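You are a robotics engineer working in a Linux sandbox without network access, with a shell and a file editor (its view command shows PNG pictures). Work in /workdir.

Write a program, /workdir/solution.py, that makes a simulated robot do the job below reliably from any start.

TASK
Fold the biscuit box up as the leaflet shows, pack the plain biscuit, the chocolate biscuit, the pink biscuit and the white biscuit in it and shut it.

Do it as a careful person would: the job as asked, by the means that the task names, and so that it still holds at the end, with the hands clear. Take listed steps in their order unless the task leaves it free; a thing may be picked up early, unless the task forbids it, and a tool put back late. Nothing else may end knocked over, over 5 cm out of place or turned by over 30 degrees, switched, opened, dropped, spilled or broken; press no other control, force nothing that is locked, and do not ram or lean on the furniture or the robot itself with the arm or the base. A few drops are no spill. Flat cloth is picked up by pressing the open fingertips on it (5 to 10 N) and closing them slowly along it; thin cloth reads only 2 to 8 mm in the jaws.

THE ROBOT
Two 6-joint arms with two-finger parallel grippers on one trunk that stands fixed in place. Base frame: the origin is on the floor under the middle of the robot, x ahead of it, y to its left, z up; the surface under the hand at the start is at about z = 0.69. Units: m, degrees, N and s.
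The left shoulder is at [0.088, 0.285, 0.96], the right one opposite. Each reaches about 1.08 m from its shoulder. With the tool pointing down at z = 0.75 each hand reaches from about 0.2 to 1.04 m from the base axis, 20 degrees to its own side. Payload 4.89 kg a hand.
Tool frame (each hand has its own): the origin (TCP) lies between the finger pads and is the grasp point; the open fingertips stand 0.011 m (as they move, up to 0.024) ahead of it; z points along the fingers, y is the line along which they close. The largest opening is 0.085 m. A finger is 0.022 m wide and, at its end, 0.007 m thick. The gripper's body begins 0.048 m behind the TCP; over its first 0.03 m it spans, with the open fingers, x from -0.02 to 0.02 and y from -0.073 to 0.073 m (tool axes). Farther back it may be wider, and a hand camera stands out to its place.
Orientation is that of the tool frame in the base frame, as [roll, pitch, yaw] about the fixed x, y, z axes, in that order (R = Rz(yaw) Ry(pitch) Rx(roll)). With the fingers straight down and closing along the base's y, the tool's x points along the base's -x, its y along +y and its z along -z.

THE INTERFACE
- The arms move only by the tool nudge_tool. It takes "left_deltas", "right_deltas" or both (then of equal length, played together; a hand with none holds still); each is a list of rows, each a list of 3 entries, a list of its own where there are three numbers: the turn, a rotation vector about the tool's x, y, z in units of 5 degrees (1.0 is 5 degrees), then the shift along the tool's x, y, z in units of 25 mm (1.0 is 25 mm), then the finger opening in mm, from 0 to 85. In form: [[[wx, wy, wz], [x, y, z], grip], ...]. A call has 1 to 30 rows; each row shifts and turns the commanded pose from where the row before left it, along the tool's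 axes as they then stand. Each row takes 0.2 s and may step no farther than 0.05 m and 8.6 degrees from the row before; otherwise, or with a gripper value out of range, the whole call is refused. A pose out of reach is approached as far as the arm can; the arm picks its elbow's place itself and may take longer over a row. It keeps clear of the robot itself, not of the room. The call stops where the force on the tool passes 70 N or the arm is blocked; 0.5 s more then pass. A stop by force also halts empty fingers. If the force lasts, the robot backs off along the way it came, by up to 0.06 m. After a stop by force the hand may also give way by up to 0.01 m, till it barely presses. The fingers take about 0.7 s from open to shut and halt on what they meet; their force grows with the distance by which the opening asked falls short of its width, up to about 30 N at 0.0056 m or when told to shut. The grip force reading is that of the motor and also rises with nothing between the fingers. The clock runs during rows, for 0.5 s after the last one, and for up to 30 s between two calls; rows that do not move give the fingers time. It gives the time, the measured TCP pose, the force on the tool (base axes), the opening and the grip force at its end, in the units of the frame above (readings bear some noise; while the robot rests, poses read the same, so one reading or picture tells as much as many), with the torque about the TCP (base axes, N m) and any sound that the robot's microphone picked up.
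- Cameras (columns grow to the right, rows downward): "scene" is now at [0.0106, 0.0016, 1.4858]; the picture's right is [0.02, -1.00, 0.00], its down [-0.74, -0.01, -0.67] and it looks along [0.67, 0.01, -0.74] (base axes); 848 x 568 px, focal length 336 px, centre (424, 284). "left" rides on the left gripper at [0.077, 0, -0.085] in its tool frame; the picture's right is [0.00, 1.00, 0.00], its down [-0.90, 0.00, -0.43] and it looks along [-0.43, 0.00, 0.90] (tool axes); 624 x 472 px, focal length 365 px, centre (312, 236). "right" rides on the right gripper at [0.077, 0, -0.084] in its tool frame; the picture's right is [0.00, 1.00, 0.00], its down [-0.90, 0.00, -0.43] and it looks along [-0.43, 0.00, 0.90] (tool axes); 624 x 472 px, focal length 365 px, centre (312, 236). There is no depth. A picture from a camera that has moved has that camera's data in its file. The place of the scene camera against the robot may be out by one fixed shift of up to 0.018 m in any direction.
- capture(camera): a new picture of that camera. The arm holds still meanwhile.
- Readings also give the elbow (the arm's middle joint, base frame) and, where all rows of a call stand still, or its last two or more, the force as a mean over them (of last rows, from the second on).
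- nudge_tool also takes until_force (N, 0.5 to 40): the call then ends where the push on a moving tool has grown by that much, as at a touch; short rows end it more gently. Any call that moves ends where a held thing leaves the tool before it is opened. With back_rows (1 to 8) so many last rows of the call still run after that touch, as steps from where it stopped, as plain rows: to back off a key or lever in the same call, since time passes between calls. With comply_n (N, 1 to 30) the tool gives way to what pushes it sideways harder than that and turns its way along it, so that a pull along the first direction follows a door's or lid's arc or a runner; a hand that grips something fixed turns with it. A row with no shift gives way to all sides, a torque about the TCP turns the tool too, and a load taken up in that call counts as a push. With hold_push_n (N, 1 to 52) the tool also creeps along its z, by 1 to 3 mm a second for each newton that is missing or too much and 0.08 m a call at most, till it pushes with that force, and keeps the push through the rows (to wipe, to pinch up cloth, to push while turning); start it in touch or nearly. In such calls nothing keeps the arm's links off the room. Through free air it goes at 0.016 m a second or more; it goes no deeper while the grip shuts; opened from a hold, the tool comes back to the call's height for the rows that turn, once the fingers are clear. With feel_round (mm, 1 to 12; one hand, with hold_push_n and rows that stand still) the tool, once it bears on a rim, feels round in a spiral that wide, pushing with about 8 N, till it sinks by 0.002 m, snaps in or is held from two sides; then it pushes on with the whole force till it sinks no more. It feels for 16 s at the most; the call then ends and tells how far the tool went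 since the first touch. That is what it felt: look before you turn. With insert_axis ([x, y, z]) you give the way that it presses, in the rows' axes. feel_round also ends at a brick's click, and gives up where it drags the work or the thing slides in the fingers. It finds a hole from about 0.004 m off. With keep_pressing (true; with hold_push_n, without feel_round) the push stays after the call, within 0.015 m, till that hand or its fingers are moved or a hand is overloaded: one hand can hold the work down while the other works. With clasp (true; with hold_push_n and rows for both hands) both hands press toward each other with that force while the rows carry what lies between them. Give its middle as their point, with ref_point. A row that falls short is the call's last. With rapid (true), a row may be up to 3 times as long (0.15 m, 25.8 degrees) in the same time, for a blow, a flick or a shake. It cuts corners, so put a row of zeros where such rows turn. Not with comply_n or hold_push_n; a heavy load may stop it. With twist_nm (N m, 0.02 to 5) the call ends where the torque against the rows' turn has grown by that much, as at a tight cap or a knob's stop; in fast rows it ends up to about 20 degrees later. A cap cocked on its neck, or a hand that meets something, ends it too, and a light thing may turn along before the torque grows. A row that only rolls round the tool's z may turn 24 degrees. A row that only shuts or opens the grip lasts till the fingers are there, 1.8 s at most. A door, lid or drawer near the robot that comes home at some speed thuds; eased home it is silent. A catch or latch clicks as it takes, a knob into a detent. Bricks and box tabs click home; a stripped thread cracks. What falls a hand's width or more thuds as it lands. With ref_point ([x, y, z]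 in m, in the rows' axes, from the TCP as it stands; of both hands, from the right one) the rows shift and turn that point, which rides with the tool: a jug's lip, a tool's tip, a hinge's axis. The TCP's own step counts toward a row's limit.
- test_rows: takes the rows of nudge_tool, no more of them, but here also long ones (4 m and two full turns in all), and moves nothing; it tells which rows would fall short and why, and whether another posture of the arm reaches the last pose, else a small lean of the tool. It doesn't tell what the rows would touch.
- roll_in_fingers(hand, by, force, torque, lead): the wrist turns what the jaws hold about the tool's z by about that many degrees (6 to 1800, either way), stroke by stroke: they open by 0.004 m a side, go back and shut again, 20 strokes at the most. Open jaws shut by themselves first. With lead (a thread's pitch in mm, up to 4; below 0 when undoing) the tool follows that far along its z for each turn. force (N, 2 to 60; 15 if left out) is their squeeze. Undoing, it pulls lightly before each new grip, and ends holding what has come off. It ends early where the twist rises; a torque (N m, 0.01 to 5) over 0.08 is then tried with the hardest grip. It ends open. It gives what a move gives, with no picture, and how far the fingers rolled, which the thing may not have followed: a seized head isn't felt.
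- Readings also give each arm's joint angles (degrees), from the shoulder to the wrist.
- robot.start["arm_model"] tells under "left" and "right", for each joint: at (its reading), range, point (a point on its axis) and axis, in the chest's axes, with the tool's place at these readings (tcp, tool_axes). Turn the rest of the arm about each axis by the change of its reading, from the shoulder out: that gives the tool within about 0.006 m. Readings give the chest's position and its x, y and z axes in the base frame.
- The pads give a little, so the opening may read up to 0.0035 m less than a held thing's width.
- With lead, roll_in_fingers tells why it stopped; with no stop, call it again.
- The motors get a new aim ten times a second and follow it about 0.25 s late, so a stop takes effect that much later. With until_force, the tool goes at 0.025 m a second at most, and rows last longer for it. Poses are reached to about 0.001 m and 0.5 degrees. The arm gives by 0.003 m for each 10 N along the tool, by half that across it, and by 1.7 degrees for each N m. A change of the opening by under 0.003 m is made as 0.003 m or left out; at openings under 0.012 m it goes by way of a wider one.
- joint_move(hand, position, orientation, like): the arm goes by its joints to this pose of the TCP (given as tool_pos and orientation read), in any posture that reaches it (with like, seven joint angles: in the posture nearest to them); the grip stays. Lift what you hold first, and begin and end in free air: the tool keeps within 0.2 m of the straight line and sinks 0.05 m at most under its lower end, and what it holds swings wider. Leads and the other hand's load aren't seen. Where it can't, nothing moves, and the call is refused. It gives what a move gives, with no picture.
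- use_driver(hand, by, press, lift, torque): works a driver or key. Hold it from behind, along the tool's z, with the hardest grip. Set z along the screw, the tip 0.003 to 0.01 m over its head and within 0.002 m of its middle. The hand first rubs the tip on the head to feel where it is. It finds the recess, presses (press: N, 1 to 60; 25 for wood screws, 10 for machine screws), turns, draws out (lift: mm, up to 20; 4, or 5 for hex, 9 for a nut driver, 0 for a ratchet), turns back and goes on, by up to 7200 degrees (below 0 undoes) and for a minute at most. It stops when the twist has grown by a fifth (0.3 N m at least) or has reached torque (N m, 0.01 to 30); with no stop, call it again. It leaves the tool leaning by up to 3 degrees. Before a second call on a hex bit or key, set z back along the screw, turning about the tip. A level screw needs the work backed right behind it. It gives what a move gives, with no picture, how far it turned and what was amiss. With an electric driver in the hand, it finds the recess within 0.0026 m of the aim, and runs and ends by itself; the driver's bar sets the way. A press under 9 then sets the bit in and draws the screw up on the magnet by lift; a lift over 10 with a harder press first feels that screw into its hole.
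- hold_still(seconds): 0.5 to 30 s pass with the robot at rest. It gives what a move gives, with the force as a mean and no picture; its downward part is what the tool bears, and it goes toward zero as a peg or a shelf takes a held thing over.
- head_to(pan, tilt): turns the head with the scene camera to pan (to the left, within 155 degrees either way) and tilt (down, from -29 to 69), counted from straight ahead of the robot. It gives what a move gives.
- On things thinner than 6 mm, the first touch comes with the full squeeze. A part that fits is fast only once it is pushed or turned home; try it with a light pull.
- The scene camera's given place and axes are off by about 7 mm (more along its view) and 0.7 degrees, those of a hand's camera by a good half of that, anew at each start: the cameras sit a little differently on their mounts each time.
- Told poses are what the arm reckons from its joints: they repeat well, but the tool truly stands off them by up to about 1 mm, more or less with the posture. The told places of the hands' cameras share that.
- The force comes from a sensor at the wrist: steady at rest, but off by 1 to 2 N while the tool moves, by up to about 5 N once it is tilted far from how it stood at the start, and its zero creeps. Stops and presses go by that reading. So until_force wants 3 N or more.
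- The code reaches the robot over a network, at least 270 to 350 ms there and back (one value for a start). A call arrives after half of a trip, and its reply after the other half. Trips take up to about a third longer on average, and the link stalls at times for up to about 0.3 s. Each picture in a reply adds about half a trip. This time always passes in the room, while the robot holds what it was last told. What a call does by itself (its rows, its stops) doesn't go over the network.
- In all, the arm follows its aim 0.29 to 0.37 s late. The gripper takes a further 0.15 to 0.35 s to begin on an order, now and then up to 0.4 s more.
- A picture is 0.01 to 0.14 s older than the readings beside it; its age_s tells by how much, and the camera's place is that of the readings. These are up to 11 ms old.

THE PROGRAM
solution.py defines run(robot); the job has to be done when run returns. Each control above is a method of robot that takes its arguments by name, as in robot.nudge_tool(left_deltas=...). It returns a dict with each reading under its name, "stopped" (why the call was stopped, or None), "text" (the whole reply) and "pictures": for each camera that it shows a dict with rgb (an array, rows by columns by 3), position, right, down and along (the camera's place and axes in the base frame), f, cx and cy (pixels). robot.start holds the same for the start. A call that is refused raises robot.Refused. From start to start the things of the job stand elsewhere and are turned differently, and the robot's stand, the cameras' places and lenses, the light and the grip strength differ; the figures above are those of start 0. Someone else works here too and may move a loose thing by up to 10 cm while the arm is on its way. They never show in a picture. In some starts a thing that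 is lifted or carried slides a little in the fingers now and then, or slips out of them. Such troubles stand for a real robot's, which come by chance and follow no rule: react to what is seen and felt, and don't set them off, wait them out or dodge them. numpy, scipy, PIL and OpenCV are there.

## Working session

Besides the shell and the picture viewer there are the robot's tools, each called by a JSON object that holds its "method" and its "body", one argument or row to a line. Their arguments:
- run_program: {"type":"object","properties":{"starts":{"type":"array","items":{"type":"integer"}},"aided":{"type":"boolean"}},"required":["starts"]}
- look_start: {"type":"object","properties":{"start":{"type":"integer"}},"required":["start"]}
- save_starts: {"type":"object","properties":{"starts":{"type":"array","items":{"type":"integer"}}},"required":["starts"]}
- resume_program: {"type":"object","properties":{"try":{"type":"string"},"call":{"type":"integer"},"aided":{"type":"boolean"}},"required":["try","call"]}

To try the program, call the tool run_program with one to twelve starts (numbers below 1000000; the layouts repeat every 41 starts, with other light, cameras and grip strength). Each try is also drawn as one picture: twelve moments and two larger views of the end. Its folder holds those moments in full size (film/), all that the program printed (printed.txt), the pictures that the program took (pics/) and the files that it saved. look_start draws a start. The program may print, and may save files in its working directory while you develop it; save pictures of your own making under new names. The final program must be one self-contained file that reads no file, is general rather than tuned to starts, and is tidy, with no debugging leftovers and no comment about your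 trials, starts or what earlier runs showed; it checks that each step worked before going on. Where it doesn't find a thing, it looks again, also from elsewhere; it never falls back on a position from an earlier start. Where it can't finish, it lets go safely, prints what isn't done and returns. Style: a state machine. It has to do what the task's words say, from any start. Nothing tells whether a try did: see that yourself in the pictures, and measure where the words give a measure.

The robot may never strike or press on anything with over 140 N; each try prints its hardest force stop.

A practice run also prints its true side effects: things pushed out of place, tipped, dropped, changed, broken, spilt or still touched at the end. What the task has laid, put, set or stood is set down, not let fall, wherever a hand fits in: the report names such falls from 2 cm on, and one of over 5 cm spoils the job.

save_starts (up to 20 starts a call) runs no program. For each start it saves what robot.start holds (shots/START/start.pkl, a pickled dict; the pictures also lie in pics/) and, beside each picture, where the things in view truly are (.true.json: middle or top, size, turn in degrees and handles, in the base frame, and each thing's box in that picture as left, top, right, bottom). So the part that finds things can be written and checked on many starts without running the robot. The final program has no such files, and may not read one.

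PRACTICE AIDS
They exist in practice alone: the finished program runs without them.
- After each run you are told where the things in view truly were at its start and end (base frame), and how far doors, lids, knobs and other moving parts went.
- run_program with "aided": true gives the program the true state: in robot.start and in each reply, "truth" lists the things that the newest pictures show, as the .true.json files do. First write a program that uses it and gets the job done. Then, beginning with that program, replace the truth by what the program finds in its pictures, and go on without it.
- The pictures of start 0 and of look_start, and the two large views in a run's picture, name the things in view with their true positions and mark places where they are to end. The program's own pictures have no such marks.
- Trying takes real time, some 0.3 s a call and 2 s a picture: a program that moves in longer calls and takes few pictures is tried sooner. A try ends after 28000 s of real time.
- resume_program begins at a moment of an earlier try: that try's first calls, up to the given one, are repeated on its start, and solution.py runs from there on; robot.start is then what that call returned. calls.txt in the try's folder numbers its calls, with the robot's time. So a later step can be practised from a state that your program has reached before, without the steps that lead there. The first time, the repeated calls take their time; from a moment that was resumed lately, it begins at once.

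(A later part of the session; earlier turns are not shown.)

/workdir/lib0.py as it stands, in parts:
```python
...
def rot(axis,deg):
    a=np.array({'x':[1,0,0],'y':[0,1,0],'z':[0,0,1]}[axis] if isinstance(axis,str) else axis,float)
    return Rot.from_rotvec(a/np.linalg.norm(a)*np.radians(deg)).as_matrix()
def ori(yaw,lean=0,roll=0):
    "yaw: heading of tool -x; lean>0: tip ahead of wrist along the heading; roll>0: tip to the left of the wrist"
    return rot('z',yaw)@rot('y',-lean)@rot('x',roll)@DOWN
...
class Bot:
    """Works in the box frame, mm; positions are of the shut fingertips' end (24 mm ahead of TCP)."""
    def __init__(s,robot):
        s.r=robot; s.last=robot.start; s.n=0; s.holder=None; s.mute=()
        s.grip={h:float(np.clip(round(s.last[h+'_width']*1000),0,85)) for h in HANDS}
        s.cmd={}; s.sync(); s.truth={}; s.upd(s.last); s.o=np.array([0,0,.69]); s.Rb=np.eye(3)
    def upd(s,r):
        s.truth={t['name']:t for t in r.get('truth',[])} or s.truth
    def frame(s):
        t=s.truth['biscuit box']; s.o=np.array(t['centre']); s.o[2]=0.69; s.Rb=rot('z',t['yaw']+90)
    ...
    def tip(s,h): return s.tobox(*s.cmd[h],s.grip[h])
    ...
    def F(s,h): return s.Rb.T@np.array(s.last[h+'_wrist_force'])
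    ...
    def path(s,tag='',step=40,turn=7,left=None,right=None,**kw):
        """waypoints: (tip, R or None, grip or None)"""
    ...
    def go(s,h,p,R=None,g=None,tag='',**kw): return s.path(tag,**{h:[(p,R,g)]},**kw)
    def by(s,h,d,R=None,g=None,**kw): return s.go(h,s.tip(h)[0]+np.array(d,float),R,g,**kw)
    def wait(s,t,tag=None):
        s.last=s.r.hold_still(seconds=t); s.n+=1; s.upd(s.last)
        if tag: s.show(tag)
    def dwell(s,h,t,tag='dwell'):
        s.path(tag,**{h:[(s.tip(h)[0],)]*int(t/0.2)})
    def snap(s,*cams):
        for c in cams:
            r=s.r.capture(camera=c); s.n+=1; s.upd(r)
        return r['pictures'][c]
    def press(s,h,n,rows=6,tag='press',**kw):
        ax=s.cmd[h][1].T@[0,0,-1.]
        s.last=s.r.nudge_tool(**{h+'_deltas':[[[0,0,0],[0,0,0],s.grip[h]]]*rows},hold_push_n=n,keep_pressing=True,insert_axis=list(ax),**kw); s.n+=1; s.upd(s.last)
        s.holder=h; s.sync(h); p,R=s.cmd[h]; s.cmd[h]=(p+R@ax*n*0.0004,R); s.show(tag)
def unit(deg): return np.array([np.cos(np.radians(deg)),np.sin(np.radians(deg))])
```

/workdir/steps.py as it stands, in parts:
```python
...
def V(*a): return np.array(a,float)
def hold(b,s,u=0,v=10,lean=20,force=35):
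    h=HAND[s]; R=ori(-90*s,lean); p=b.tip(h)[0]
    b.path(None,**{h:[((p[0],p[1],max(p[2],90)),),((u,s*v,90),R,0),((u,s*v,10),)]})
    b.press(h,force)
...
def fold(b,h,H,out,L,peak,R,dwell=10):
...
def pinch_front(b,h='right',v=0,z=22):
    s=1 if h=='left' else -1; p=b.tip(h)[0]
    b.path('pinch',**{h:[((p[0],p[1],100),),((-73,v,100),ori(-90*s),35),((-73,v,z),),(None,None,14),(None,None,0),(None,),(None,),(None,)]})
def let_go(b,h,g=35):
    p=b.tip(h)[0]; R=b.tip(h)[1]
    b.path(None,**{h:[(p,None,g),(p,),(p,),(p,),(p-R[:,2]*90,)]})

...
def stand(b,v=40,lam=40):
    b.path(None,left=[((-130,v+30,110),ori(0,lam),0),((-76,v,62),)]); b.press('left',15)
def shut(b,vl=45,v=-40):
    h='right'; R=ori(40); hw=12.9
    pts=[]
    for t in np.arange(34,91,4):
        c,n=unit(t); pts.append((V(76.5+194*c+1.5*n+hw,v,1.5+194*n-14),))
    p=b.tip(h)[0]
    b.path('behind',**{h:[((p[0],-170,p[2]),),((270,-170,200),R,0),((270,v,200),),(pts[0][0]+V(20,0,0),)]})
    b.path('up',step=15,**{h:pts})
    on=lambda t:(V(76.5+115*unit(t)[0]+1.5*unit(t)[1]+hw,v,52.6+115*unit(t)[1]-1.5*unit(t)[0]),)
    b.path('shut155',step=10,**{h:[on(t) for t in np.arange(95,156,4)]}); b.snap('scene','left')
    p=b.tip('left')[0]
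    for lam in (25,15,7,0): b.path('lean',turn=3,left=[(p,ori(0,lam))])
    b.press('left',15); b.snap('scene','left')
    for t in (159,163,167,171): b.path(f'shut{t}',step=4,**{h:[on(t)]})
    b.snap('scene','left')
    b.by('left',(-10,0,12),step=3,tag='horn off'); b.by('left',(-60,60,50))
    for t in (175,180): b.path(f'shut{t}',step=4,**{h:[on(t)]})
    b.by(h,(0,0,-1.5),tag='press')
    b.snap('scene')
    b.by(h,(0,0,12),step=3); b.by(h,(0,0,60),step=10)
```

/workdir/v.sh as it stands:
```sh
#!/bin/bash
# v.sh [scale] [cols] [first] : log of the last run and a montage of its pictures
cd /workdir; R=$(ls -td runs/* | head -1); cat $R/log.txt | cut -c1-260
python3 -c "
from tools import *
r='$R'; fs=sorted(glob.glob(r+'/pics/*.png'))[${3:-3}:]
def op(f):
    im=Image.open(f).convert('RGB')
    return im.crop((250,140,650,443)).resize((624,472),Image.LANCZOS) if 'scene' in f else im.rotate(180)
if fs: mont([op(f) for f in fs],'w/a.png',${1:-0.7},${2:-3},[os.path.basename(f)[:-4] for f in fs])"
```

View /workdir/runs/029_start3/pics/242_left.png

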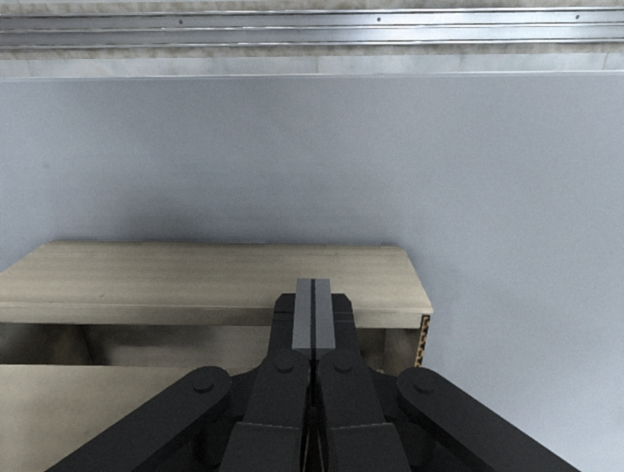

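View /workdir/w/leaf1.png

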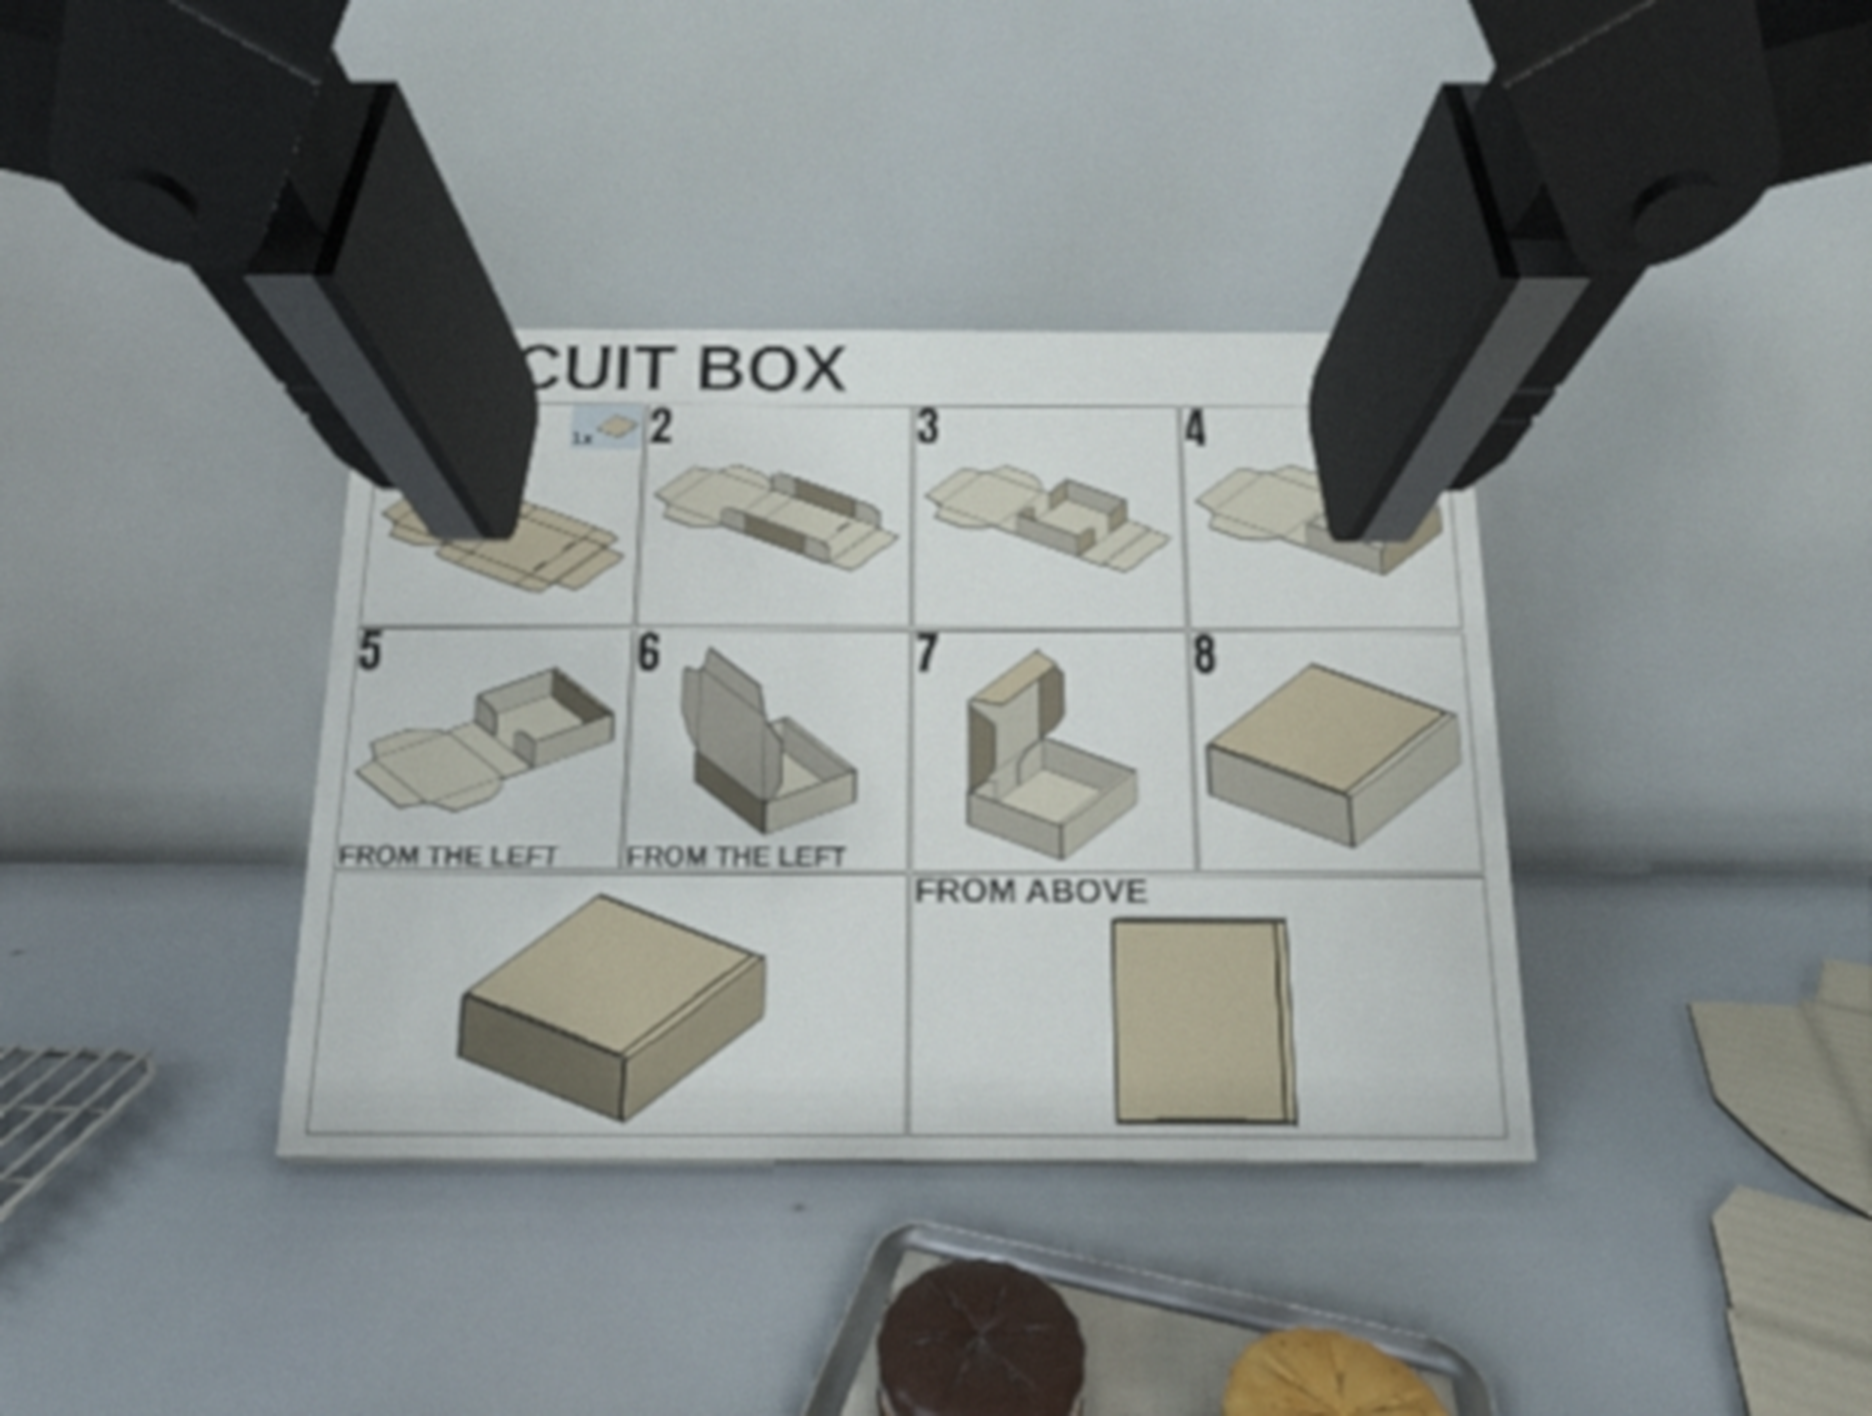

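View /workdir/w/leaf.png

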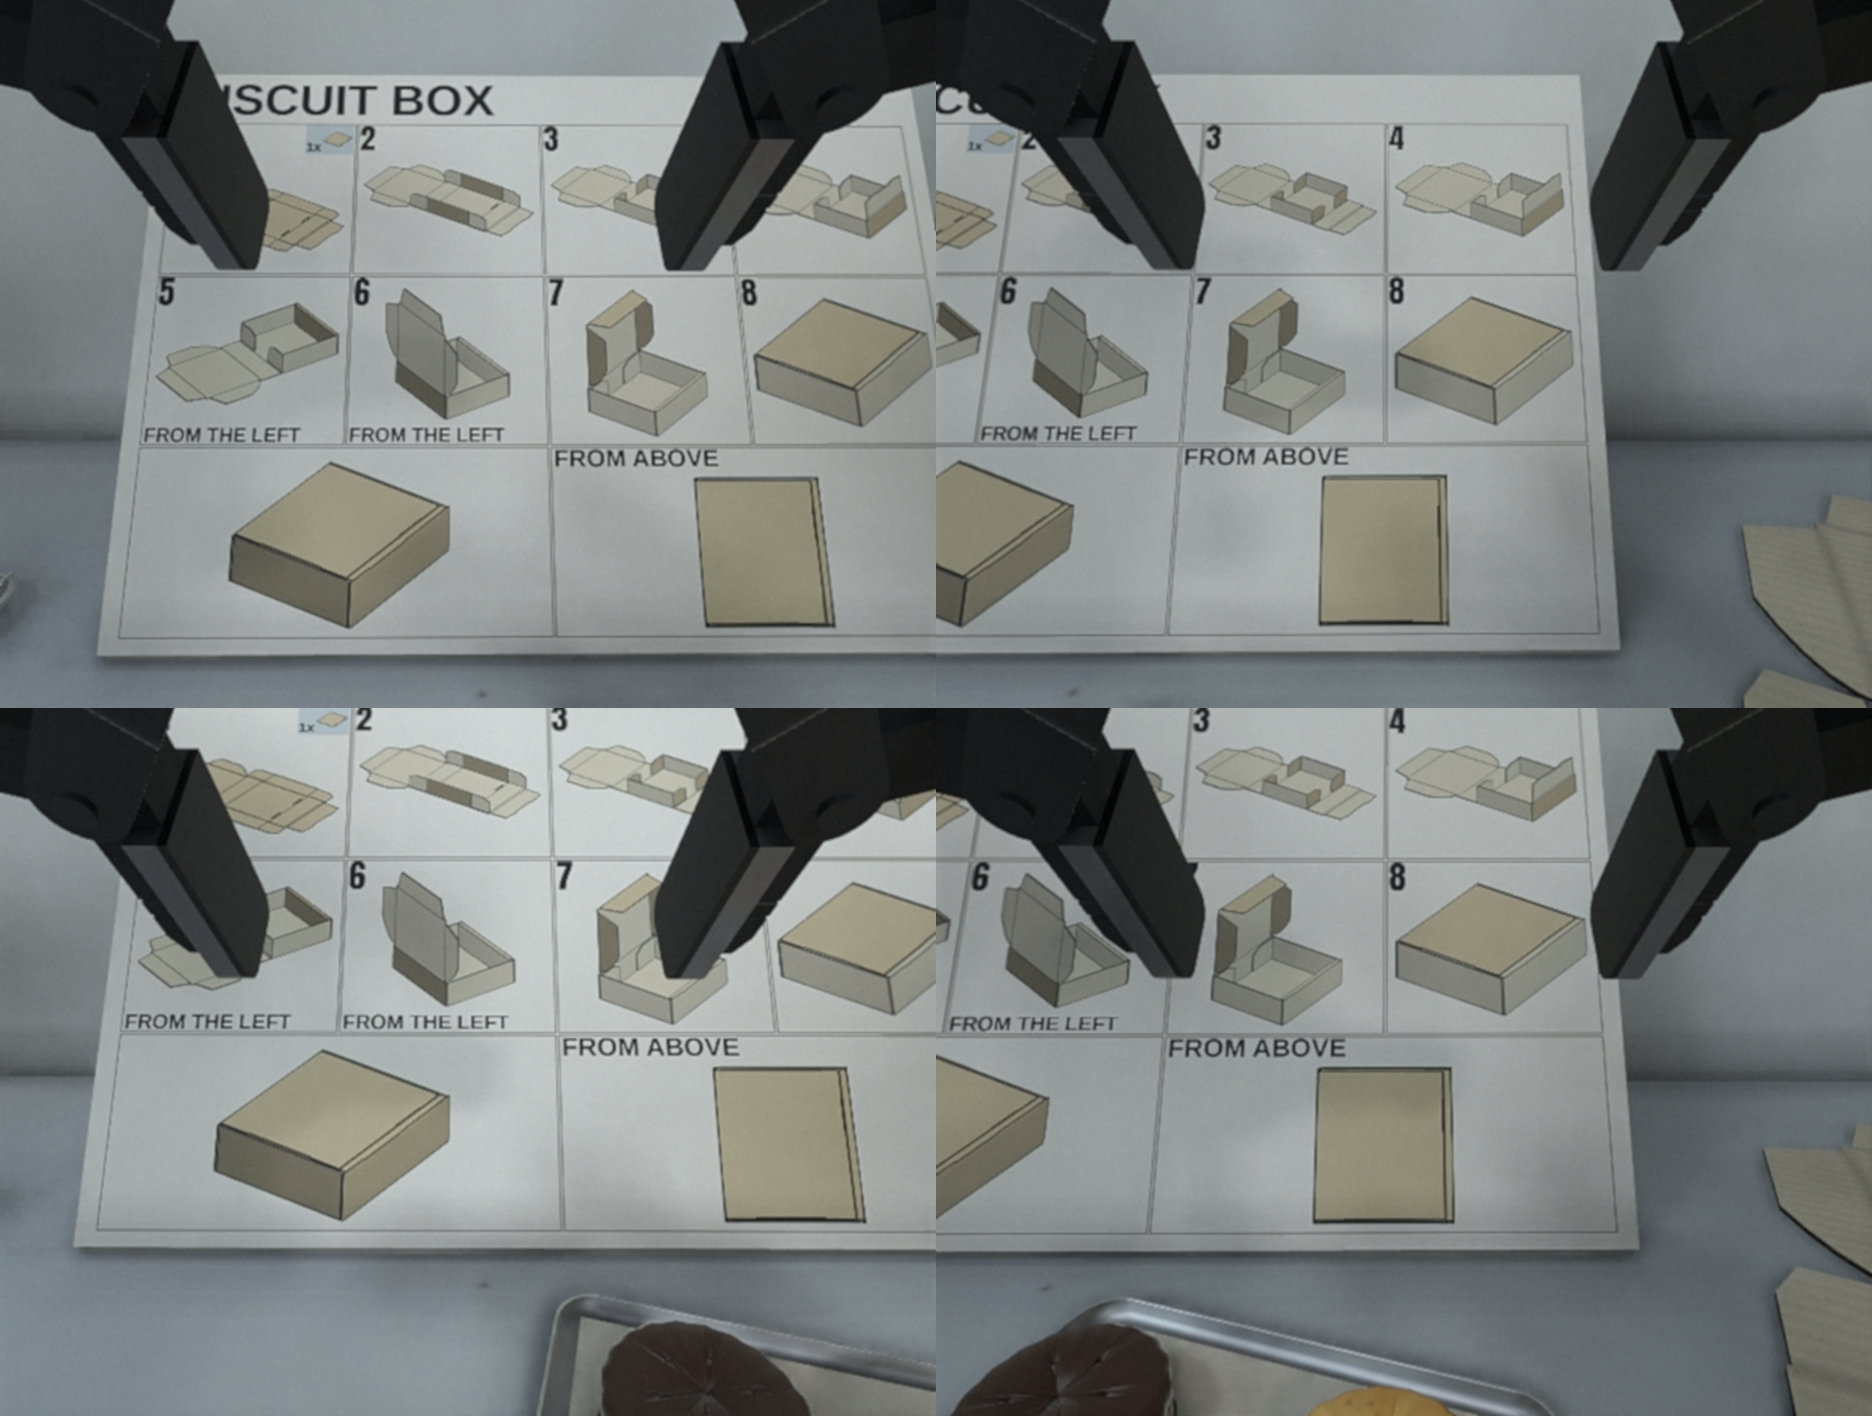

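```bash
cd /workdir; python3 - <<'E'
import re
s=open('lib0.py').read()
s=s.replace("s.r=robot; s.last=robot.start; s.n=0;","s.r=robot; s.last=robot.start if 'left_width' in robot.start else robot.hold_still(seconds=0.5); s.n=0;")
s=s.replace("s.truth={}; s.upd(s.last);","s.truth={}; s.upd(robot.start); s.upd(s.last);")
open('lib0.py','w').write(s)
E
cat > solution.py <<'E'
import sys; sys.path.insert(0,'/workdir')
from steps import *
def run(robot):
    b=Bot(robot); b.frame(); b.mute='LF RF FW WT IW LB RB'.split()
    b.by('left',(0,0,15)); b.snap('scene'); b.frame()
    b.go('left',(-74,45,62)); b.press('left',15)
    h='right'; R=ori(40); hw=12.9; v=-40; pts=[]
    for t in np.arange(34,91,4):
        c,n=unit(t); pts.append((V(76.5+194*c+1.5*n+hw,v,1.5+194*n-14),))
    p=b.tip(h)[0]
    b.path('behind',**{h:[((p[0],-170,p[2]),),((270,-170,200),R,0),((270,v,200),),(pts[0][0]+V(20,0,0),)]})
    b.path('up',step=15,**{h:pts})
    on=lambda t:(V(76.5+115*unit(t)[0]+1.5*unit(t)[1]+hw,v,52.6+115*unit(t)[1]-1.5*unit(t)[0]),)
    b.path('shut155',step=10,**{h:[on(t) for t in np.arange(95,156,4)]})
    p=b.tip('left')[0]
    for lam in (20,0): b.path('lean',turn=3,left=[(p+V(0,0,(40-lam)*0.08),ori(0,lam))])
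    b.press('left',15); b.snap('scene','left')
    for t in (160,165,169):
        b.path(f'shut{t}',step=4,**{h:[on(t)]})
        if b.F(h)[2]>12: return
    b.snap('scene','left')
    b.by('left',(-10,0,12),step=3,tag='horn off'); b.by('left',(-60,60,50))
    for t in (175,180): b.path(f'shut{t}',step=4,**{h:[on(t)]})
    b.by(h,(0,0,-1.5),tag='press'); b.dwell(h,10)
    b.snap('scene')
    b.by(h,(0,0,6),step=2);b.by(h,(0,0,6),step=2); b.by(h,(0,0,60),step=10)
    b.go('right',(0,-200,150)); b.snap('scene'); b.wait(10,'end'); b.wait(30,'end'); b.snap('scene')
E
```

```text
(no output)
```

{"method": "resume_program", "body": {
  "try": "029_start3",
  "call": 182,
  "aided": true
}}

```text
start 3: the program ran to its end; ended at 549 s after 15 calls; force stops 0; side effects: box roll is still touched; box lid is still touched; picture: runs/030_start3/film.png
truly, at the start (base frame, m): biscuit box middle [0.664, -0.13, 0.691], turned -90.0 degrees; plain biscuit middle [0.713, 0.172, 0.708], turned 33.0 degrees; biscuit box inside top [0.666, -0.13, 0.693], turned -90.0 degrees; chocolate biscuit middle [0.664, 0.242, 0.708], turned 83.0 degrees; pink biscuit middle [0.635, 0.121, 0.708], turned 133.0 degrees; white biscuit middle [0.586, 0.191, 0.708], turned -177.0 degrees; biscuit tray middle [0.65, 0.182, 0.694], turned 123.0 degrees; box leaflet middle [0.93, 0.237, 0.823], turned -93.0 degrees; biscuit box right side middle [0.664, -0.242, 0.691], turned to -0.0 degrees (shut 90.0, open 0.0); biscuit box right front ear middle [0.562, -0.242, 0.691], turned to -0.0 degrees (shut 90.0, open 0.0); biscuit box front wall middle [0.562, -0.13, 0.691], turned to -0.0 degrees (shut 90.0, open 0.0); biscuit box wall top middle [0.533, -0.13, 0.691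], turned to -0.0 degrees (shut 90.0, open 0.0); biscuit box inner wall middle [0.505, -0.13, 0.691], turned to -0.0 degrees (shut 90.0, open 0.0); biscuit box right back ear middle [0.766, -0.242, 0.691], turned to 0.0 degrees (shut 90.0, open 0.0); biscuit box back wall middle [0.767, -0.13, 0.691], turned to -0.0 degrees (shut 90.0, open 0.0); biscuit box left side middle [0.664, -0.018, 0.691], turned to -0.0 degrees (shut 90.0, open 0.0)
truly, at the end (base frame, m): biscuit box middle [0.612, -0.185, 0.692], turned -94.0 degrees; biscuit box inside top [0.613, -0.185, 0.693], turned -94.0 degrees; pink biscuit middle [0.635, 0.121, 0.708], turned 133.0 degrees; biscuit box lid flap middle [0.548, -0.181, 0.751], turned to 95.7 degrees (shut 90.0, open 0.0); biscuit box wall top middle [0.539, -0.18, 0.742], turned to 90.0 degrees (shut 90.0, open 0.0); biscuit box lid middle [0.62, -0.185, 0.757], turned to 79.5 degrees (shut 90.0, open 0.0); biscuit box front wall middle [0.535, -0.18, 0.717], turned to 90.3 degrees (shut 90.0, open 0.0); biscuit box right lid wing middle [0.607, -0.267, 0.739], turned to 89.7 degrees (shut 90.0, open 0.0); biscuit box right front ear middle [0.535, -0.237, 0.717], turned to 89.8 degrees (shut 90.0, open 0.0); biscuit box right side middle [0.606, -0.271, 0.717], turned to 89.2 degrees (shut 90.0, open 0.0); biscuit box left side middle [0.617, -0.098, 0.717], turned to 90.0 degrees (shut 90.0, open 0.0); biscuit box right back ear middle [0.681, -0.247, 0.717], turned to 89.5 degrees (shut 90.0, open 0.0); biscuit box back wall middle [0.689, -0.189, 0.717], turned to 88.5 degrees (shut 90.0, open 0.0); biscuit tray middle [0.65, 0.182, 0.694], turned 123.0 degrees
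truly, parts that move: biscuit box right side turns from 90 (shut) to 0 (open) degrees: -0 at the start, -0 to 89.2 on the way, 89.2 at the end; biscuit box right front ear turns from 90 (shut) to 0 (open) degrees: -0 at the start, -0 to 90.4 on the way, 89.8 at the end; biscuit box front wall turns from 90 (shut) to 0 (open) degrees: -0 at the start, -0 to 90.5 on the way, 90.3 at the end; biscuit box wall top turns from 90 (shut) to 0 (open) degrees: -0 at the start, -0 to 90 on the way, 90 at the end; biscuit box inner wall turns from 90 (shut) to 0 (open) degrees: -0 at the start, -0 to 91.4 on the way, 90.1 at the end; biscuit box right back ear turns from 90 (shut) to 0 (open) degrees: 0 at the start, 0 to 90 on the way, 89.5 at the end; biscuit box back wall turns from 90 (shut) to 0 (open) degrees: -0 at the start, -0.1 to 90.5 on the way, 88.5 at the end; biscuit box left side turns from 90 (shut) to 0 (open) degrees: -0 at the start, -0 to 90 on the way, 90 at the end
```

```bash
cd /workdir; ./v.sh 0.7 3 0
```

```text
#1  L(-78.6,43.9,57.1) F(-0.7,-0.8,-1.1) w0 R(80.0,-82.0,196.5) F(1.1,0.2,0.9) w30 LS=90 RW=90 RS=89 FL=57 BW=39 box(1,0,1,y-1,t0) 
#3  L(-73.6,45.5,55.0) F(-1.5,-1.9,0.6) w0 R(80.5,-80.7,196.6) F(0.9,0.1,0.8) w30 LS=90 RW=90 RS=89 FL=57 BW=39 box(2,0,1,y0,t0) 
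#4 press L(-73.8,45.4,53.4) F(-4.2,-1.2,14.1) w0 R(80.3,-80.7,196.8) F(1.1,-0.1,0.7) w30 LS=90 RW=90 RS=89 FL=57 BW=39 box(2,0,1,y0,t0) 
#5 behind R(271.0,-40.0,96.3) F(0.1,0.0,0.2) w0 FL=57 LS=90 RW=90 LW=92 RS=89 box(2,0,1,y0,t0) 
#6 up R(91.5,-39.3,182.0) F(1.1,0.3,-0.7) w0 FL=57 LID=6 RW=90 LS=90 LW=92 RS=89 box(2,0,2,y0,t0) 
#7 shut155 R(-13.7,-39.5,103.2) F(1.5,-0.1,0.8) w0 FL=57 LID=64 RW=90 LW=92 LS=90 RS=89 BW=90 box(2,0,1,y0,t0) 
#8 lean L(-74.2,45.3,52.7) F(-7.7,1.9,12.2) w0 R(-10.8,-39.5,106.9) F(7.9,-0.8,8.4) w0 FL=70 LID=64 RW=90 LW=92 LS=90 RS=89 BW=88 box(3,-1,1,y-1,t0) 
#9 lean L(-73.5,45.1,53.7) F(-5.0,1.3,12.1) w0 R(-13.3,-39.6,103.9) F(2.6,-0.0,2.4) w0 FL=97 LID=65 RW=90 LW=92 LS=90 RS=89 BW=89 box(3,-1,1,y-2,t0) 
#10 press L(-73.5,45.1,53.7) F(-3.5,2.0,14.6) w0 R(-13.5,-39.6,103.7) F(2.6,-0.0,2.2) w0 FL=97 LID=65 RW=90 LW=92 LS=90 RS=89 BW=89 box(3,-1,1,y-2,t0) 
#13 shut160 R(-20.7,-39.6,89.9) F(2.3,0.3,2.1) w0 FL=101 LID=71 RW=90 LW=92 RS=89 LS=90 BW=90 box(3,-2,1,y-2,t0) 
#14 shut165 R(-24.3,-39.7,81.6) F(2.5,-0.9,3.6) w0 FL=99 LID=76 RW=90 LW=92 RS=89 LS=90 BW=90 box(3,-2,1,y-2,t0) 
#15 shut169 R(-24.9,-40.5,78.2) F(4.4,-3.2,15.1) w0 FL=96 LID=80 RW=90 LW=92 RS=89 LS=90 BW=89 box(3,-2,2,y-2,t0) 
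```

```bash
cd /workdir; sed -i 's/for t in (160,165,169):/for t in (160,165):/' solution.py; sed -i "s/for t in (175,180): b.path/for t in (170,175,180): b.path/" solution.py
```

```text
(no output)
```

{"method": "resume_program", "body": {
  "try": "029_start3",
  "call": 182,
  "aided": true
}}

```text
start 3: the program ran to its end; ended at 622 s after 33 calls; force stops 0; side effects: none; picture: runs/031_start3/film.png
truly, at the start (base frame, m): biscuit box middle [0.664, -0.13, 0.691], turned -90.0 degrees; plain biscuit middle [0.713, 0.172, 0.708], turned 33.0 degrees; biscuit box inside top [0.666, -0.13, 0.693], turned -90.0 degrees; chocolate biscuit middle [0.664, 0.242, 0.708], turned 83.0 degrees; pink biscuit middle [0.635, 0.121, 0.708], turned 133.0 degrees; white biscuit middle [0.586, 0.191, 0.708], turned -177.0 degrees; biscuit tray middle [0.65, 0.182, 0.694], turned 123.0 degrees; box leaflet middle [0.93, 0.237, 0.823], turned -93.0 degrees; biscuit box right side middle [0.664, -0.242, 0.691], turned to -0.0 degrees (shut 90.0, open 0.0); biscuit box right front ear middle [0.562, -0.242, 0.691], turned to -0.0 degrees (shut 90.0, open 0.0); biscuit box front wall middle [0.562, -0.13, 0.691], turned to -0.0 degrees (shut 90.0, open 0.0); biscuit box wall top middle [0.533, -0.13, 0.691], turned to -0.0 degrees (shut 90.0, open 0.0); biscuit box inner wall middle [0.505, -0.13, 0.691], turned to -0.0 degrees (shut 90.0, open 0.0); biscuit box right back ear middle [0.766, -0.242, 0.691], turned to 0.0 degrees (shut 90.0, open 0.0); biscuit box back wall middle [0.767, -0.13, 0.691], turned to -0.0 degrees (shut 90.0, open 0.0); biscuit box left side middle [0.664, -0.018, 0.691], turned to -0.0 degrees (shut 90.0, open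 0.0)
truly, at the end (base frame, m): biscuit box middle [0.611, -0.184, 0.691], turned -94.0 degrees; plain biscuit middle [0.713, 0.172, 0.708], turned 33.0 degrees; chocolate biscuit middle [0.664, 0.242, 0.708], turned 83.0 degrees; pink biscuit middle [0.635, 0.121, 0.708], turned 133.0 degrees; white biscuit middle [0.586, 0.191, 0.708], turned -177.0 degrees; biscuit box wall top middle [0.537, -0.179, 0.743], turned to 88.2 degrees (shut 90.0, open 0.0); biscuit box front wall middle [0.534, -0.179, 0.717], turned to 89.4 degrees (shut 90.0, open 0.0); biscuit box inner wall middle [0.541, -0.179, 0.718], turned to 91.0 degrees (shut 90.0, open 0.0); biscuit box lid flap middle [0.545, -0.18, 0.72], turned to 86.6 degrees (shut 90.0, open 0.0); biscuit box right lid wing middle [0.609, -0.267, 0.722], turned to 89.7 degrees (shut 90.0, open 0.0); biscuit box left side middle [0.617, -0.098, 0.717], turned to 89.9 degrees (shut 90.0, open 0.0); biscuit box right side middle [0.604, -0.271, 0.717], turned to 89.4 degrees (shut 90.0, open 0.0); biscuit box left lid wing middle [0.621, -0.103, 0.722], turned to 90.8 degrees (shut 90.0, open 0.0); biscuit box lid middle [0.618, -0.185, 0.742], turned to 93.2 degrees (shut 90.0, open 0.0); biscuit tray middle [0.65, 0.182, 0.694], turned 123.0 degrees; floured tray middle [0.762, -0.703, 0.707], turned -92.0 degrees
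truly, parts that move: biscuit box right side turns from 90 (shut) to 0 (open) degrees: -0 at the start, -0 to 89.4 on the way, 89.4 at the end; biscuit box right front ear turns from 90 (shut) to 0 (open) degrees: -0 at the start, -0 to -0 on the way, -0 at the end; biscuit box front wall turns from 90 (shut) to 0 (open) degrees: -0 at the start, -0 to 90.5 on the way, 89.4 at the end; biscuit box wall top turns from 90 (shut) to 0 (open) degrees: -0 at the start, -0 to 88.2 on the way, 88.2 at the end; biscuit box inner wall turns from 90 (shut) to 0 (open) degrees: -0 at the start, -0 to 91 on the way, 91 at the end; biscuit box right back ear turns from 90 (shut) to 0 (open) degrees: 0 at the start, 0 to 90 on the way, 89.6 at the end; biscuit box back wall turns from 90 (shut) to 0 (open) degrees: -0 at the start, -0 to 90.5 on the way, 87.6 at the end; biscuit box left side turns from 90 (shut) to 0 (open) degrees: -0 at the start, -0 to 90 on the way, 89.9 at the end
```

```bash
cd /workdir; ./v.sh 0.7 3 0 | tail -14
```

```text
#14 shut165 R(-24.1,-39.1,82.0) F(2.6,-0.8,2.8) w0 FL=99 LID=76 RW=90 LW=92 RS=89 LS=90 BW=90 box(3,-1,1,y-2,t0) 
#17 horn off L(-83.6,45.9,60.3) F(0.4,-0.2,0.0) w0 R(-24.3,-39.1,80.6) F(1.0,-0.3,0.2) w0 FL=93 LID=81 RW=90 RS=89 LW=92 LS=90 BW=86 box(1,-1,1,y-2,t0) 
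#18  L(-143.6,106.0,110.1) F(0.0,-0.4,0.5) w0 R(-24.3,-38.8,80.7) F(0.7,0.1,0.2) w0 LID=81 FL=93 RW=90 RS=89 BW=86 LW=92 LS=90 box(1,-1,1,y-2,t0) 
#19 shut170 L(-143.6,105.9,110.3) F(0.5,-0.4,0.3) w0 R(-23.1,-39.9,74.6) F(-0.2,0.4,2.2) w0 LID=83 FL=92 RW=90 RS=89 BW=87 LW=91 LS=90 box(1,-1,1,y-2,t0) 
#20 shut175 L(-143.6,105.9,110.3) F(0.3,-0.1,0.2) w0 R(-25.3,-39.8,64.3) F(0.6,0.3,1.7) w0 LID=88 RW=90 FL=91 RS=89 BW=87 LW=91 LS=90 box(1,-1,1,y-2,t0) 
#21 shut180 L(-143.6,105.9,110.3) F(0.4,-0.2,0.1) w0 R(-25.4,-39.8,54.5) F(0.1,0.4,1.1) w0 LID=92 RW=90 FL=88 RS=89 BW=88 LW=91 LS=90 box(1,-1,1,y-2,t0) 
#22 press L(-143.6,105.9,110.3) F(0.4,-0.1,0.3) w0 R(-25.4,-39.8,53.3) F(0.2,0.1,2.0) w0 LID=93 RW=90 FL=87 RS=89 BW=88 LW=91 LS=90 box(1,-1,1,y-2,t0) 
#24 dwell L(-143.6,105.9,110.3) F(0.3,-0.3,0.2) w0 R(-25.4,-39.8,52.9) F(0.3,0.3,0.6) w0 LID=93 RW=90 RS=89 FL=87 BW=88 LW=91 LS=90 box(2,-1,1,y-2,t0) 
#26  L(-143.6,105.9,110.3) F(-0.1,-0.6,0.3) w0 R(-25.4,-39.6,58.8) F(0.5,0.4,-0.5) w0 LID=93 RW=90 RS=89 FL=87 BW=88 LW=91 LS=90 box(2,-1,1,y-2,t0) 
#27  L(-143.6,105.9,110.3) F(0.1,-0.5,0.1) w0 R(-25.6,-39.8,64.8) F(0.9,0.3,-0.3) w0 LID=93 RW=90 FL=87 RS=89 BW=88 LW=91 LS=90 box(2,-1,1,y-2,t0) 
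#28  L(-143.6,105.9,110.3) F(0.6,-0.1,0.2) w0 R(-25.5,-39.8,124.8) F(0.8,0.5,-0.7) w0 LID=93 RW=90 FL=87 RS=89 BW=88 LW=91 LS=90 box(2,-1,1,y-2,t0) 
#29  L(-143.6,105.8,110.3) F(0.1,-0.4,0.2) w0 R(-0.5,-200.4,149.9) F(0.9,0.5,-0.1) w0 FL=87 RW=90 LS=90 RS=89 LW=91 LID=93 BW=88 box(2,-1,1,y-2,t0) 
#31 end L(-143.6,105.9,110.3) F(0.2,-0.3,0.4) w0 R(-0.4,-200.3,150.0) F(1.0,0.8,-0.3) w0 FL=87 RW=90 LS=90 RS=89 LW=91 LID=93 BW=88 box(2,-1,1,y-2,t0) 
#32 end L(-143.6,105.9,110.3) F(0.4,-0.3,0.0) w0 R(-0.4,-200.3,150.0) F(0.8,0.7,-0.2) w0 FL=87 RW=90 LS=90 RS=89 LW=91 LID=93 BW=88 box(2,-1,1,y-2,t0) 
```

```bash
cd /workdir
python3 - <<'E'
s=open('steps.py').read()
i=s.index('def shut(')
s=s[:i]+'''def shut(b,v=-40,fine=False):
    h='right'; R=ori(40); hw=12.9; pts=[]
    for t in np.arange(34,91,4):
        c,n=unit(t); pts.append((V(76.5+194*c+1.5*n+hw,v,1.5+194*n-14),))
    p=b.tip(h)[0]
    b.path('behind',**{h:[((p[0],-170,p[2]),),((270,-170,200),R,0),((270,v,200),),(pts[0][0]+V(20,0,0),)]})
    b.path('up',step=15,**{h:pts})
    on=lambda t:(V(76.5+115*unit(t)[0]+1.5*unit(t)[1]+hw,v,52.6+115*unit(t)[1]-1.5*unit(t)[0]),)
    for ts in np.array_split(np.arange(95,156,4),8 if fine else 1):
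        b.path(f'shut{ts[-1]}',step=10,**{h:[on(t) for t in ts]})
        if np.linalg.norm(b.F(h))>12: b.snap('scene','left'); return
    p=b.tip('left')[0]
    for lam in (20,0): b.path('lean',turn=3,left=[(p+V(0,0,(40-lam)*0.08),ori(0,lam))])
    b.press('left',15); b.snap('scene','left')
    for t in (160,165):
        b.path(f'shut{t}',step=4,**{h:[on(t)]})
        if b.F(h)[2]>15: return
    b.by('left',(-10,0,12),step=3,tag='horn off'); b.by('left',(-60,60,50))
    for t in (170,175,179): b.path(f'shut{t}',step=4,**{h:[on(t)]})
    b.by(h,(0,0,6),step=2); b.by(h,(0,0,60),step=10)
'''
open('steps.py','w').write(s)
E
cat > solution.py <<'E'
import sys; sys.path.insert(0,'/workdir')
from steps import *
def run(robot):
    b=Bot(robot); b.frame(); b.mute='LF RF FW WT IW LB RB LS RS'.split()
    let_go(b,'left'); b.go('left',(0,200,120),ori(0),0)
    pinch_front(b); b.by('right',(-70,-50,1),step=15); let_go(b,'right'); b.go('right',(0,-220,120),ori(0),0)
    b.snap('scene'); b.frame()
    hold(b,-1,u=200,v=25,lean=25); b.snap('scene'); b.frame()
    fold(b,'left',(210,82),90,40,103,ori(-90))
    b.go('left',(150,170,100)); p=b.tip('right')[0]; b.path(None,right=[((p[0],p[1],90),),((150,-200,100),)])
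    hold(b,1,u=200,v=25,lean=25); b.snap('scene'); b.frame()
    fold(b,'right',(210,-82),-90,40,120,ori(90))
    hold(b,1,u=160,v=30,lean=25); b.snap('scene'); b.frame()
    fold(b,'right',(270.3,0),0,41.7,105,ori(0),dwell=1)
    b.by('right',(-60,-150,40))
    p=b.tip('left')[0]; b.path(None,left=[((p[0],p[1],100),),((0,100,110),)])
    stand(b,45); b.snap('scene'); b.frame()
    pry_back(b); b.mute='LF RF LB RB'.split()
    b.by('left',(0,0,15)); b.snap('scene'); b.frame()
    b.go('left',(-74,45,62)); b.press('left',15)
    shut(b,fine=True)
    b.go('right',(0,-200,150)); b.snap('scene'); b.wait(10,'end'); b.snap('scene')
def pry_back(b):
    h='right'; H=V(76.5,0,1.5); P=V(225,-82-18/np.tan(np.radians(72)),18); R=ori(0,-10,-18); p=b.tip(h)[0]
    P=V(225,-88,18); R=rot('x',18)@ori(0,-10)
    b.path('wing',**{h:[((p[0],p[1],100),),(P-R[:,2]*80,R,30),(P,),(None,None,14),(None,None,0),(None,),(None,),(None,)]})
    b.path('raise',step=20,**{h:[(H+rot('y',-t)@(P-H),rot('y',-t)@R) for t in np.arange(5,91,5)]})
    b.dwell(h,3)
    b.path('lower',step=20,**{h:[(H+rot('y',-t)@(P-H),rot('y',-t)@R) for t in np.arange(90,54,-5)]})
    let_go(b,h,30)
E
```

```text
(no output)
```

{"method": "resume_program", "body": {
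  "try": "024_start3",
  "call": 118,
  "aided": true
}}

```text
start 3: the program ran to its end; ended at 551 s after 80 calls; force stops 0; side effects: box flap is still touched; picture: runs/032_start3/film.png
truly, at the start (base frame, m): biscuit box middle [0.664, -0.13, 0.691], turned -90.0 degrees; plain biscuit middle [0.713, 0.172, 0.708], turned 33.0 degrees; biscuit box inside top [0.666, -0.13, 0.693], turned -90.0 degrees; chocolate biscuit middle [0.664, 0.242, 0.708], turned 83.0 degrees; pink biscuit middle [0.635, 0.121, 0.708], turned 133.0 degrees; white biscuit middle [0.586, 0.191, 0.708], turned -177.0 degrees; biscuit tray middle [0.65, 0.182, 0.694], turned 123.0 degrees; box leaflet middle [0.93, 0.237, 0.823], turned -93.0 degrees; biscuit box right side middle [0.664, -0.242, 0.691], turned to -0.0 degrees (shut 90.0, open 0.0); biscuit box right front ear middle [0.562, -0.242, 0.691], turned to -0.0 degrees (shut 90.0, open 0.0); biscuit box front wall middle [0.562, -0.13, 0.691], turned to -0.0 degrees (shut 90.0, open 0.0); biscuit box wall top middle [0.533, -0.13, 0.691], turned to -0.0 degrees (shut 90.0, open 0.0); biscuit box inner wall middle [0.505, -0.13, 0.691], turned to -0.0 degrees (shut 90.0, open 0.0); biscuit box right back ear middle [0.766, -0.242, 0.691], turned to 0.0 degrees (shut 90.0, open 0.0); biscuit box back wall middle [0.767, -0.13, 0.691], turned to -0.0 degrees (shut 90.0, open 0.0); biscuit box left side middle [0.664, -0.018, 0.691], turned to -0.0 degrees (shut 90.0, open 0.0)
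truly, at the end (base frame, m): biscuit box middle [0.566, -0.25, 0.691], turned -140.0 degrees; plain biscuit middle [0.713, 0.172, 0.708], turned 33.0 degrees; biscuit box inside top [0.567, -0.251, 0.693], turned -140.0 degrees; biscuit box wall top middle [0.519, -0.194, 0.743], turned to 87.9 degrees (shut 90.0, open 0.0); biscuit box front wall middle [0.517, -0.191, 0.717], turned to 89.4 degrees (shut 90.0, open 0.0); biscuit box inner wall middle [0.521, -0.197, 0.718], turned to 91.2 degrees (shut 90.0, open 0.0); biscuit box right lid wing middle [0.55, -0.371, 0.813], turned to 62.9 degrees (shut 90.0, open 0.0); biscuit box lid flap middle [0.62, -0.314, 0.892], turned to 56.6 degrees (shut 90.0, open 0.0); biscuit box lid middle [0.63, -0.326, 0.809], turned to 24.8 degrees (shut 90.0, open 0.0); biscuit box left side middle [0.632, -0.194, 0.717], turned to 89.9 degrees (shut 90.0, open 0.0); biscuit box right back ear middle [0.569, -0.344, 0.717], turned to 88.3 degrees (shut 90.0, open 0.0); biscuit box back wall middle [0.623, -0.317, 0.715], turned to 64.3 degrees (shut 90.0, open 0.0); biscuit box left lid wing middle [0.691, -0.254, 0.813], turned to 56.4 degrees (shut 90.0, open 0.0); biscuit box right side middle [0.5, -0.306, 0.717], turned to 89.1 degrees (shut 90.0, open 0.0); biscuit box left back ear middle [0.658, -0.269, 0.717], turned to 89.6 degrees (shut 90.0, open 0.0); biscuit tray middle [0.65, 0.182, 0.694], turned 123.0 degrees
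truly, parts that move: biscuit box right side turns from 90 (shut) to 0 (open) degrees: -0 at the start, -0 to 89.2 on the way, 89.1 at the end; biscuit box right front ear turns from 90 (shut) to 0 (open) degrees: -0 at the start, -0 to 90.4 on the way, 89.6 at the end; biscuit box front wall turns from 90 (shut) to 0 (open) degrees: -0 at the start, -0 to 90.5 on the way, 89.4 at the end; biscuit box wall top turns from 90 (shut) to 0 (open) degrees: -0 at the start, -0 to 89.1 on the way, 87.9 at the end; biscuit box inner wall turns from 90 (shut) to 0 (open) degrees: -0 at the start, -0 to 91.4 on the way, 91.2 at the end; biscuit box right back ear turns from 90 (shut) to 0 (open) degrees: 0 at the start, 0 to 100 on the way, 88.3 at the end; biscuit box back wall turns from 90 (shut) to 0 (open) degrees: -0 at the start, -0.2 to 90.9 on the way, 64.3 at the end; biscuit box left side turns from 90 (shut) to 0 (open) degrees: -0 at the start, -0 to 90 on the way, 89.9 at the end
```

```bash
cd /workdir; ./v.sh 0.7 3 -4 | tail -24
```

```text
#47 lift1 R(318.1,-0.1,22.4) F(12.0,1.2,1.9) w0 FL=31 LW=56 RW=70 box(-1,-0,2,y-1,t0) 
#49 edge R(323.0,-0.5,2.4) F(10.4,1.2,0.9) w0 FL=13 LW=56 RW=70 box(-1,-0,2,y-1,t0) 
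#50 fold R(275.0,-0.5,34.3) F(4.0,0.6,-1.2) w0 FL=103 LW=56 RW=70 box(-1,-0,2,y-1,t0) 
#51 dwell R(274.8,-0.5,34.3) F(3.9,0.6,-0.8) w0 FL=103 LW=56 RW=70 box(-1,-0,2,y-1,t0) 
#52 back R(300.2,0.0,70.1) F(0.1,0.1,-0.2) w0 LW=56 FL=56 RW=70 box(0,0,2,y-1,t0) 
#53  R(239.5,-149.0,109.9) F(0.5,0.5,0.3) w0 LW=56 FL=56 RW=70 box(0,0,2,y-1,t0) 
#56 press L(-77.1,43.8,52.2) F(-4.2,1.1,14.3) w0 R(240.0,-149.4,109.3) F(-0.0,0.4,-0.3) w0 RW=70 FL=56 box(-0,1,1,y-1,t0) 
#58 wing R(224.7,-88.0,18.3) F(0.8,0.0,1.5) w3 RW=72 FL=56 box(0,-1,1,y0,t0) 
#59 raise R(60.0,-88.1,149.1) F(4.2,-3.0,0.8) w3 RW=72 FL=56 BW=90 LW=56 box(2,-1,2,y0,t0) 
#60 dwell R(59.9,-88.0,149.0) F(4.2,-3.2,0.6) w3 RW=72 FL=56 BW=90 LW=56 box(2,-1,2,y0,t0) 
#61 lower R(147.9,-87.0,134.0) F(2.1,1.3,3.3) w3 RW=72 LID=1 FL=56 BW=55 box(3,-1,1,y0,t0) 
#63  L(-77.5,41.8,56.6) F(-0.8,-0.6,-1.3) w0 R(87.7,-114.1,192.8) F(0.7,-0.1,0.2) w30 WT=88 FW=89 IW=91 LS=90 RW=70 RS=89 FL=56 BW=40 box(4,-1,1,y0,t0) 
#65  L(-73.4,45.9,57.4) F(-1.1,-0.8,-1.1) w0 R(83.8,-113.2,192.7) F(0.5,0.1,0.3) w30 WT=88 FW=89 IW=91 LS=90 RW=70 RS=89 BW=40 FL=56 box(0,0,1,y0,t0) 
#66 press L(-74.3,45.4,53.8) F(-4.7,2.3,13.6) w0 R(83.5,-113.1,193.1) F(0.4,0.1,0.5) w30 WT=88 FW=90 IW=91 LS=90 RW=70 RS=89 BW=40 FL=56 box(0,0,1,y0,t0) 
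#67 behind R(270.5,-41.2,96.2) F(0.5,0.3,0.2) w0 WT=88 FW=90 IW=91 FL=56 LS=90 RW=70 RS=89 LW=56 box(1,0,1,y0,t0) 
#68 up R(90.3,-40.7,181.8) F(0.9,-0.1,-0.2) w0 WT=88 FL=57 FW=90 IW=91 LID=6 RW=70 LS=90 LW=56 RS=89 box(1,0,1,y0,t0) 
#69 shut99 R(73.2,-41.0,167.1) F(1.9,0.5,0.0) w0 WT=88 FL=57 FW=90 IW=91 LID=8 RW=70 LS=90 LW=56 RS=89 BW=90 box(1,0,2,y0,t0) 
#70 shut107 R(57.1,-40.4,164.0) F(2.4,-0.2,0.9) w0 WT=88 FL=57 FW=90 IW=91 LID=16 RW=70 LS=90 LW=56 RS=89 BW=90 box(1,0,2,y0,t0) 
#71 shut115 R(42.0,-40.6,158.3) F(2.1,0.6,0.2) w0 WT=88 FL=57 FW=90 IW=91 LID=24 RW=70 LS=90 LW=56 BW=90 RS=89 box(1,0,2,y0,t0) 
#72 shut123 R(28.3,-40.5,150.7) F(2.2,0.5,0.3) w0 WT=88 FL=57 FW=90 IW=91 LID=32 RW=70 LS=90 LW=56 RS=89 BW=90 box(1,0,2,y0,t0) 
#73 shut131 R(15.0,-40.3,141.4) F(1.5,-0.9,1.1) w0 WT=88 FW=90 FL=57 IW=91 LID=40 RW=70 LS=90 LW=56 RS=89 BW=90 box(1,0,1,y0,t0) 
#74 shut139 R(8.4,-40.3,139.0) F(11.8,0.4,16.7) w0 WT=88 FW=90 FL=57 IW=91 LID=41 RW=68 LS=90 LW=56 RS=89 BW=91 box(0,0,3,y0,t1) 
#77  R(-0.7,-200.7,150.4) F(0.8,0.4,0.2) w0 WT=88 FW=89 IW=91 RW=63 FL=57 LID=25 LS=90 BW=64 LW=56 RS=89 box(-41,-69,1,y-48,t0) 
#79 end R(-0.7,-200.5,150.4) F(0.8,0.1,0.8) w0 WT=88 FW=89 IW=91 RW=63 FL=57 LID=25 LS=90 BW=64 LW=56 RS=89 box(-41,-69,1,y-48,t0) 
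```

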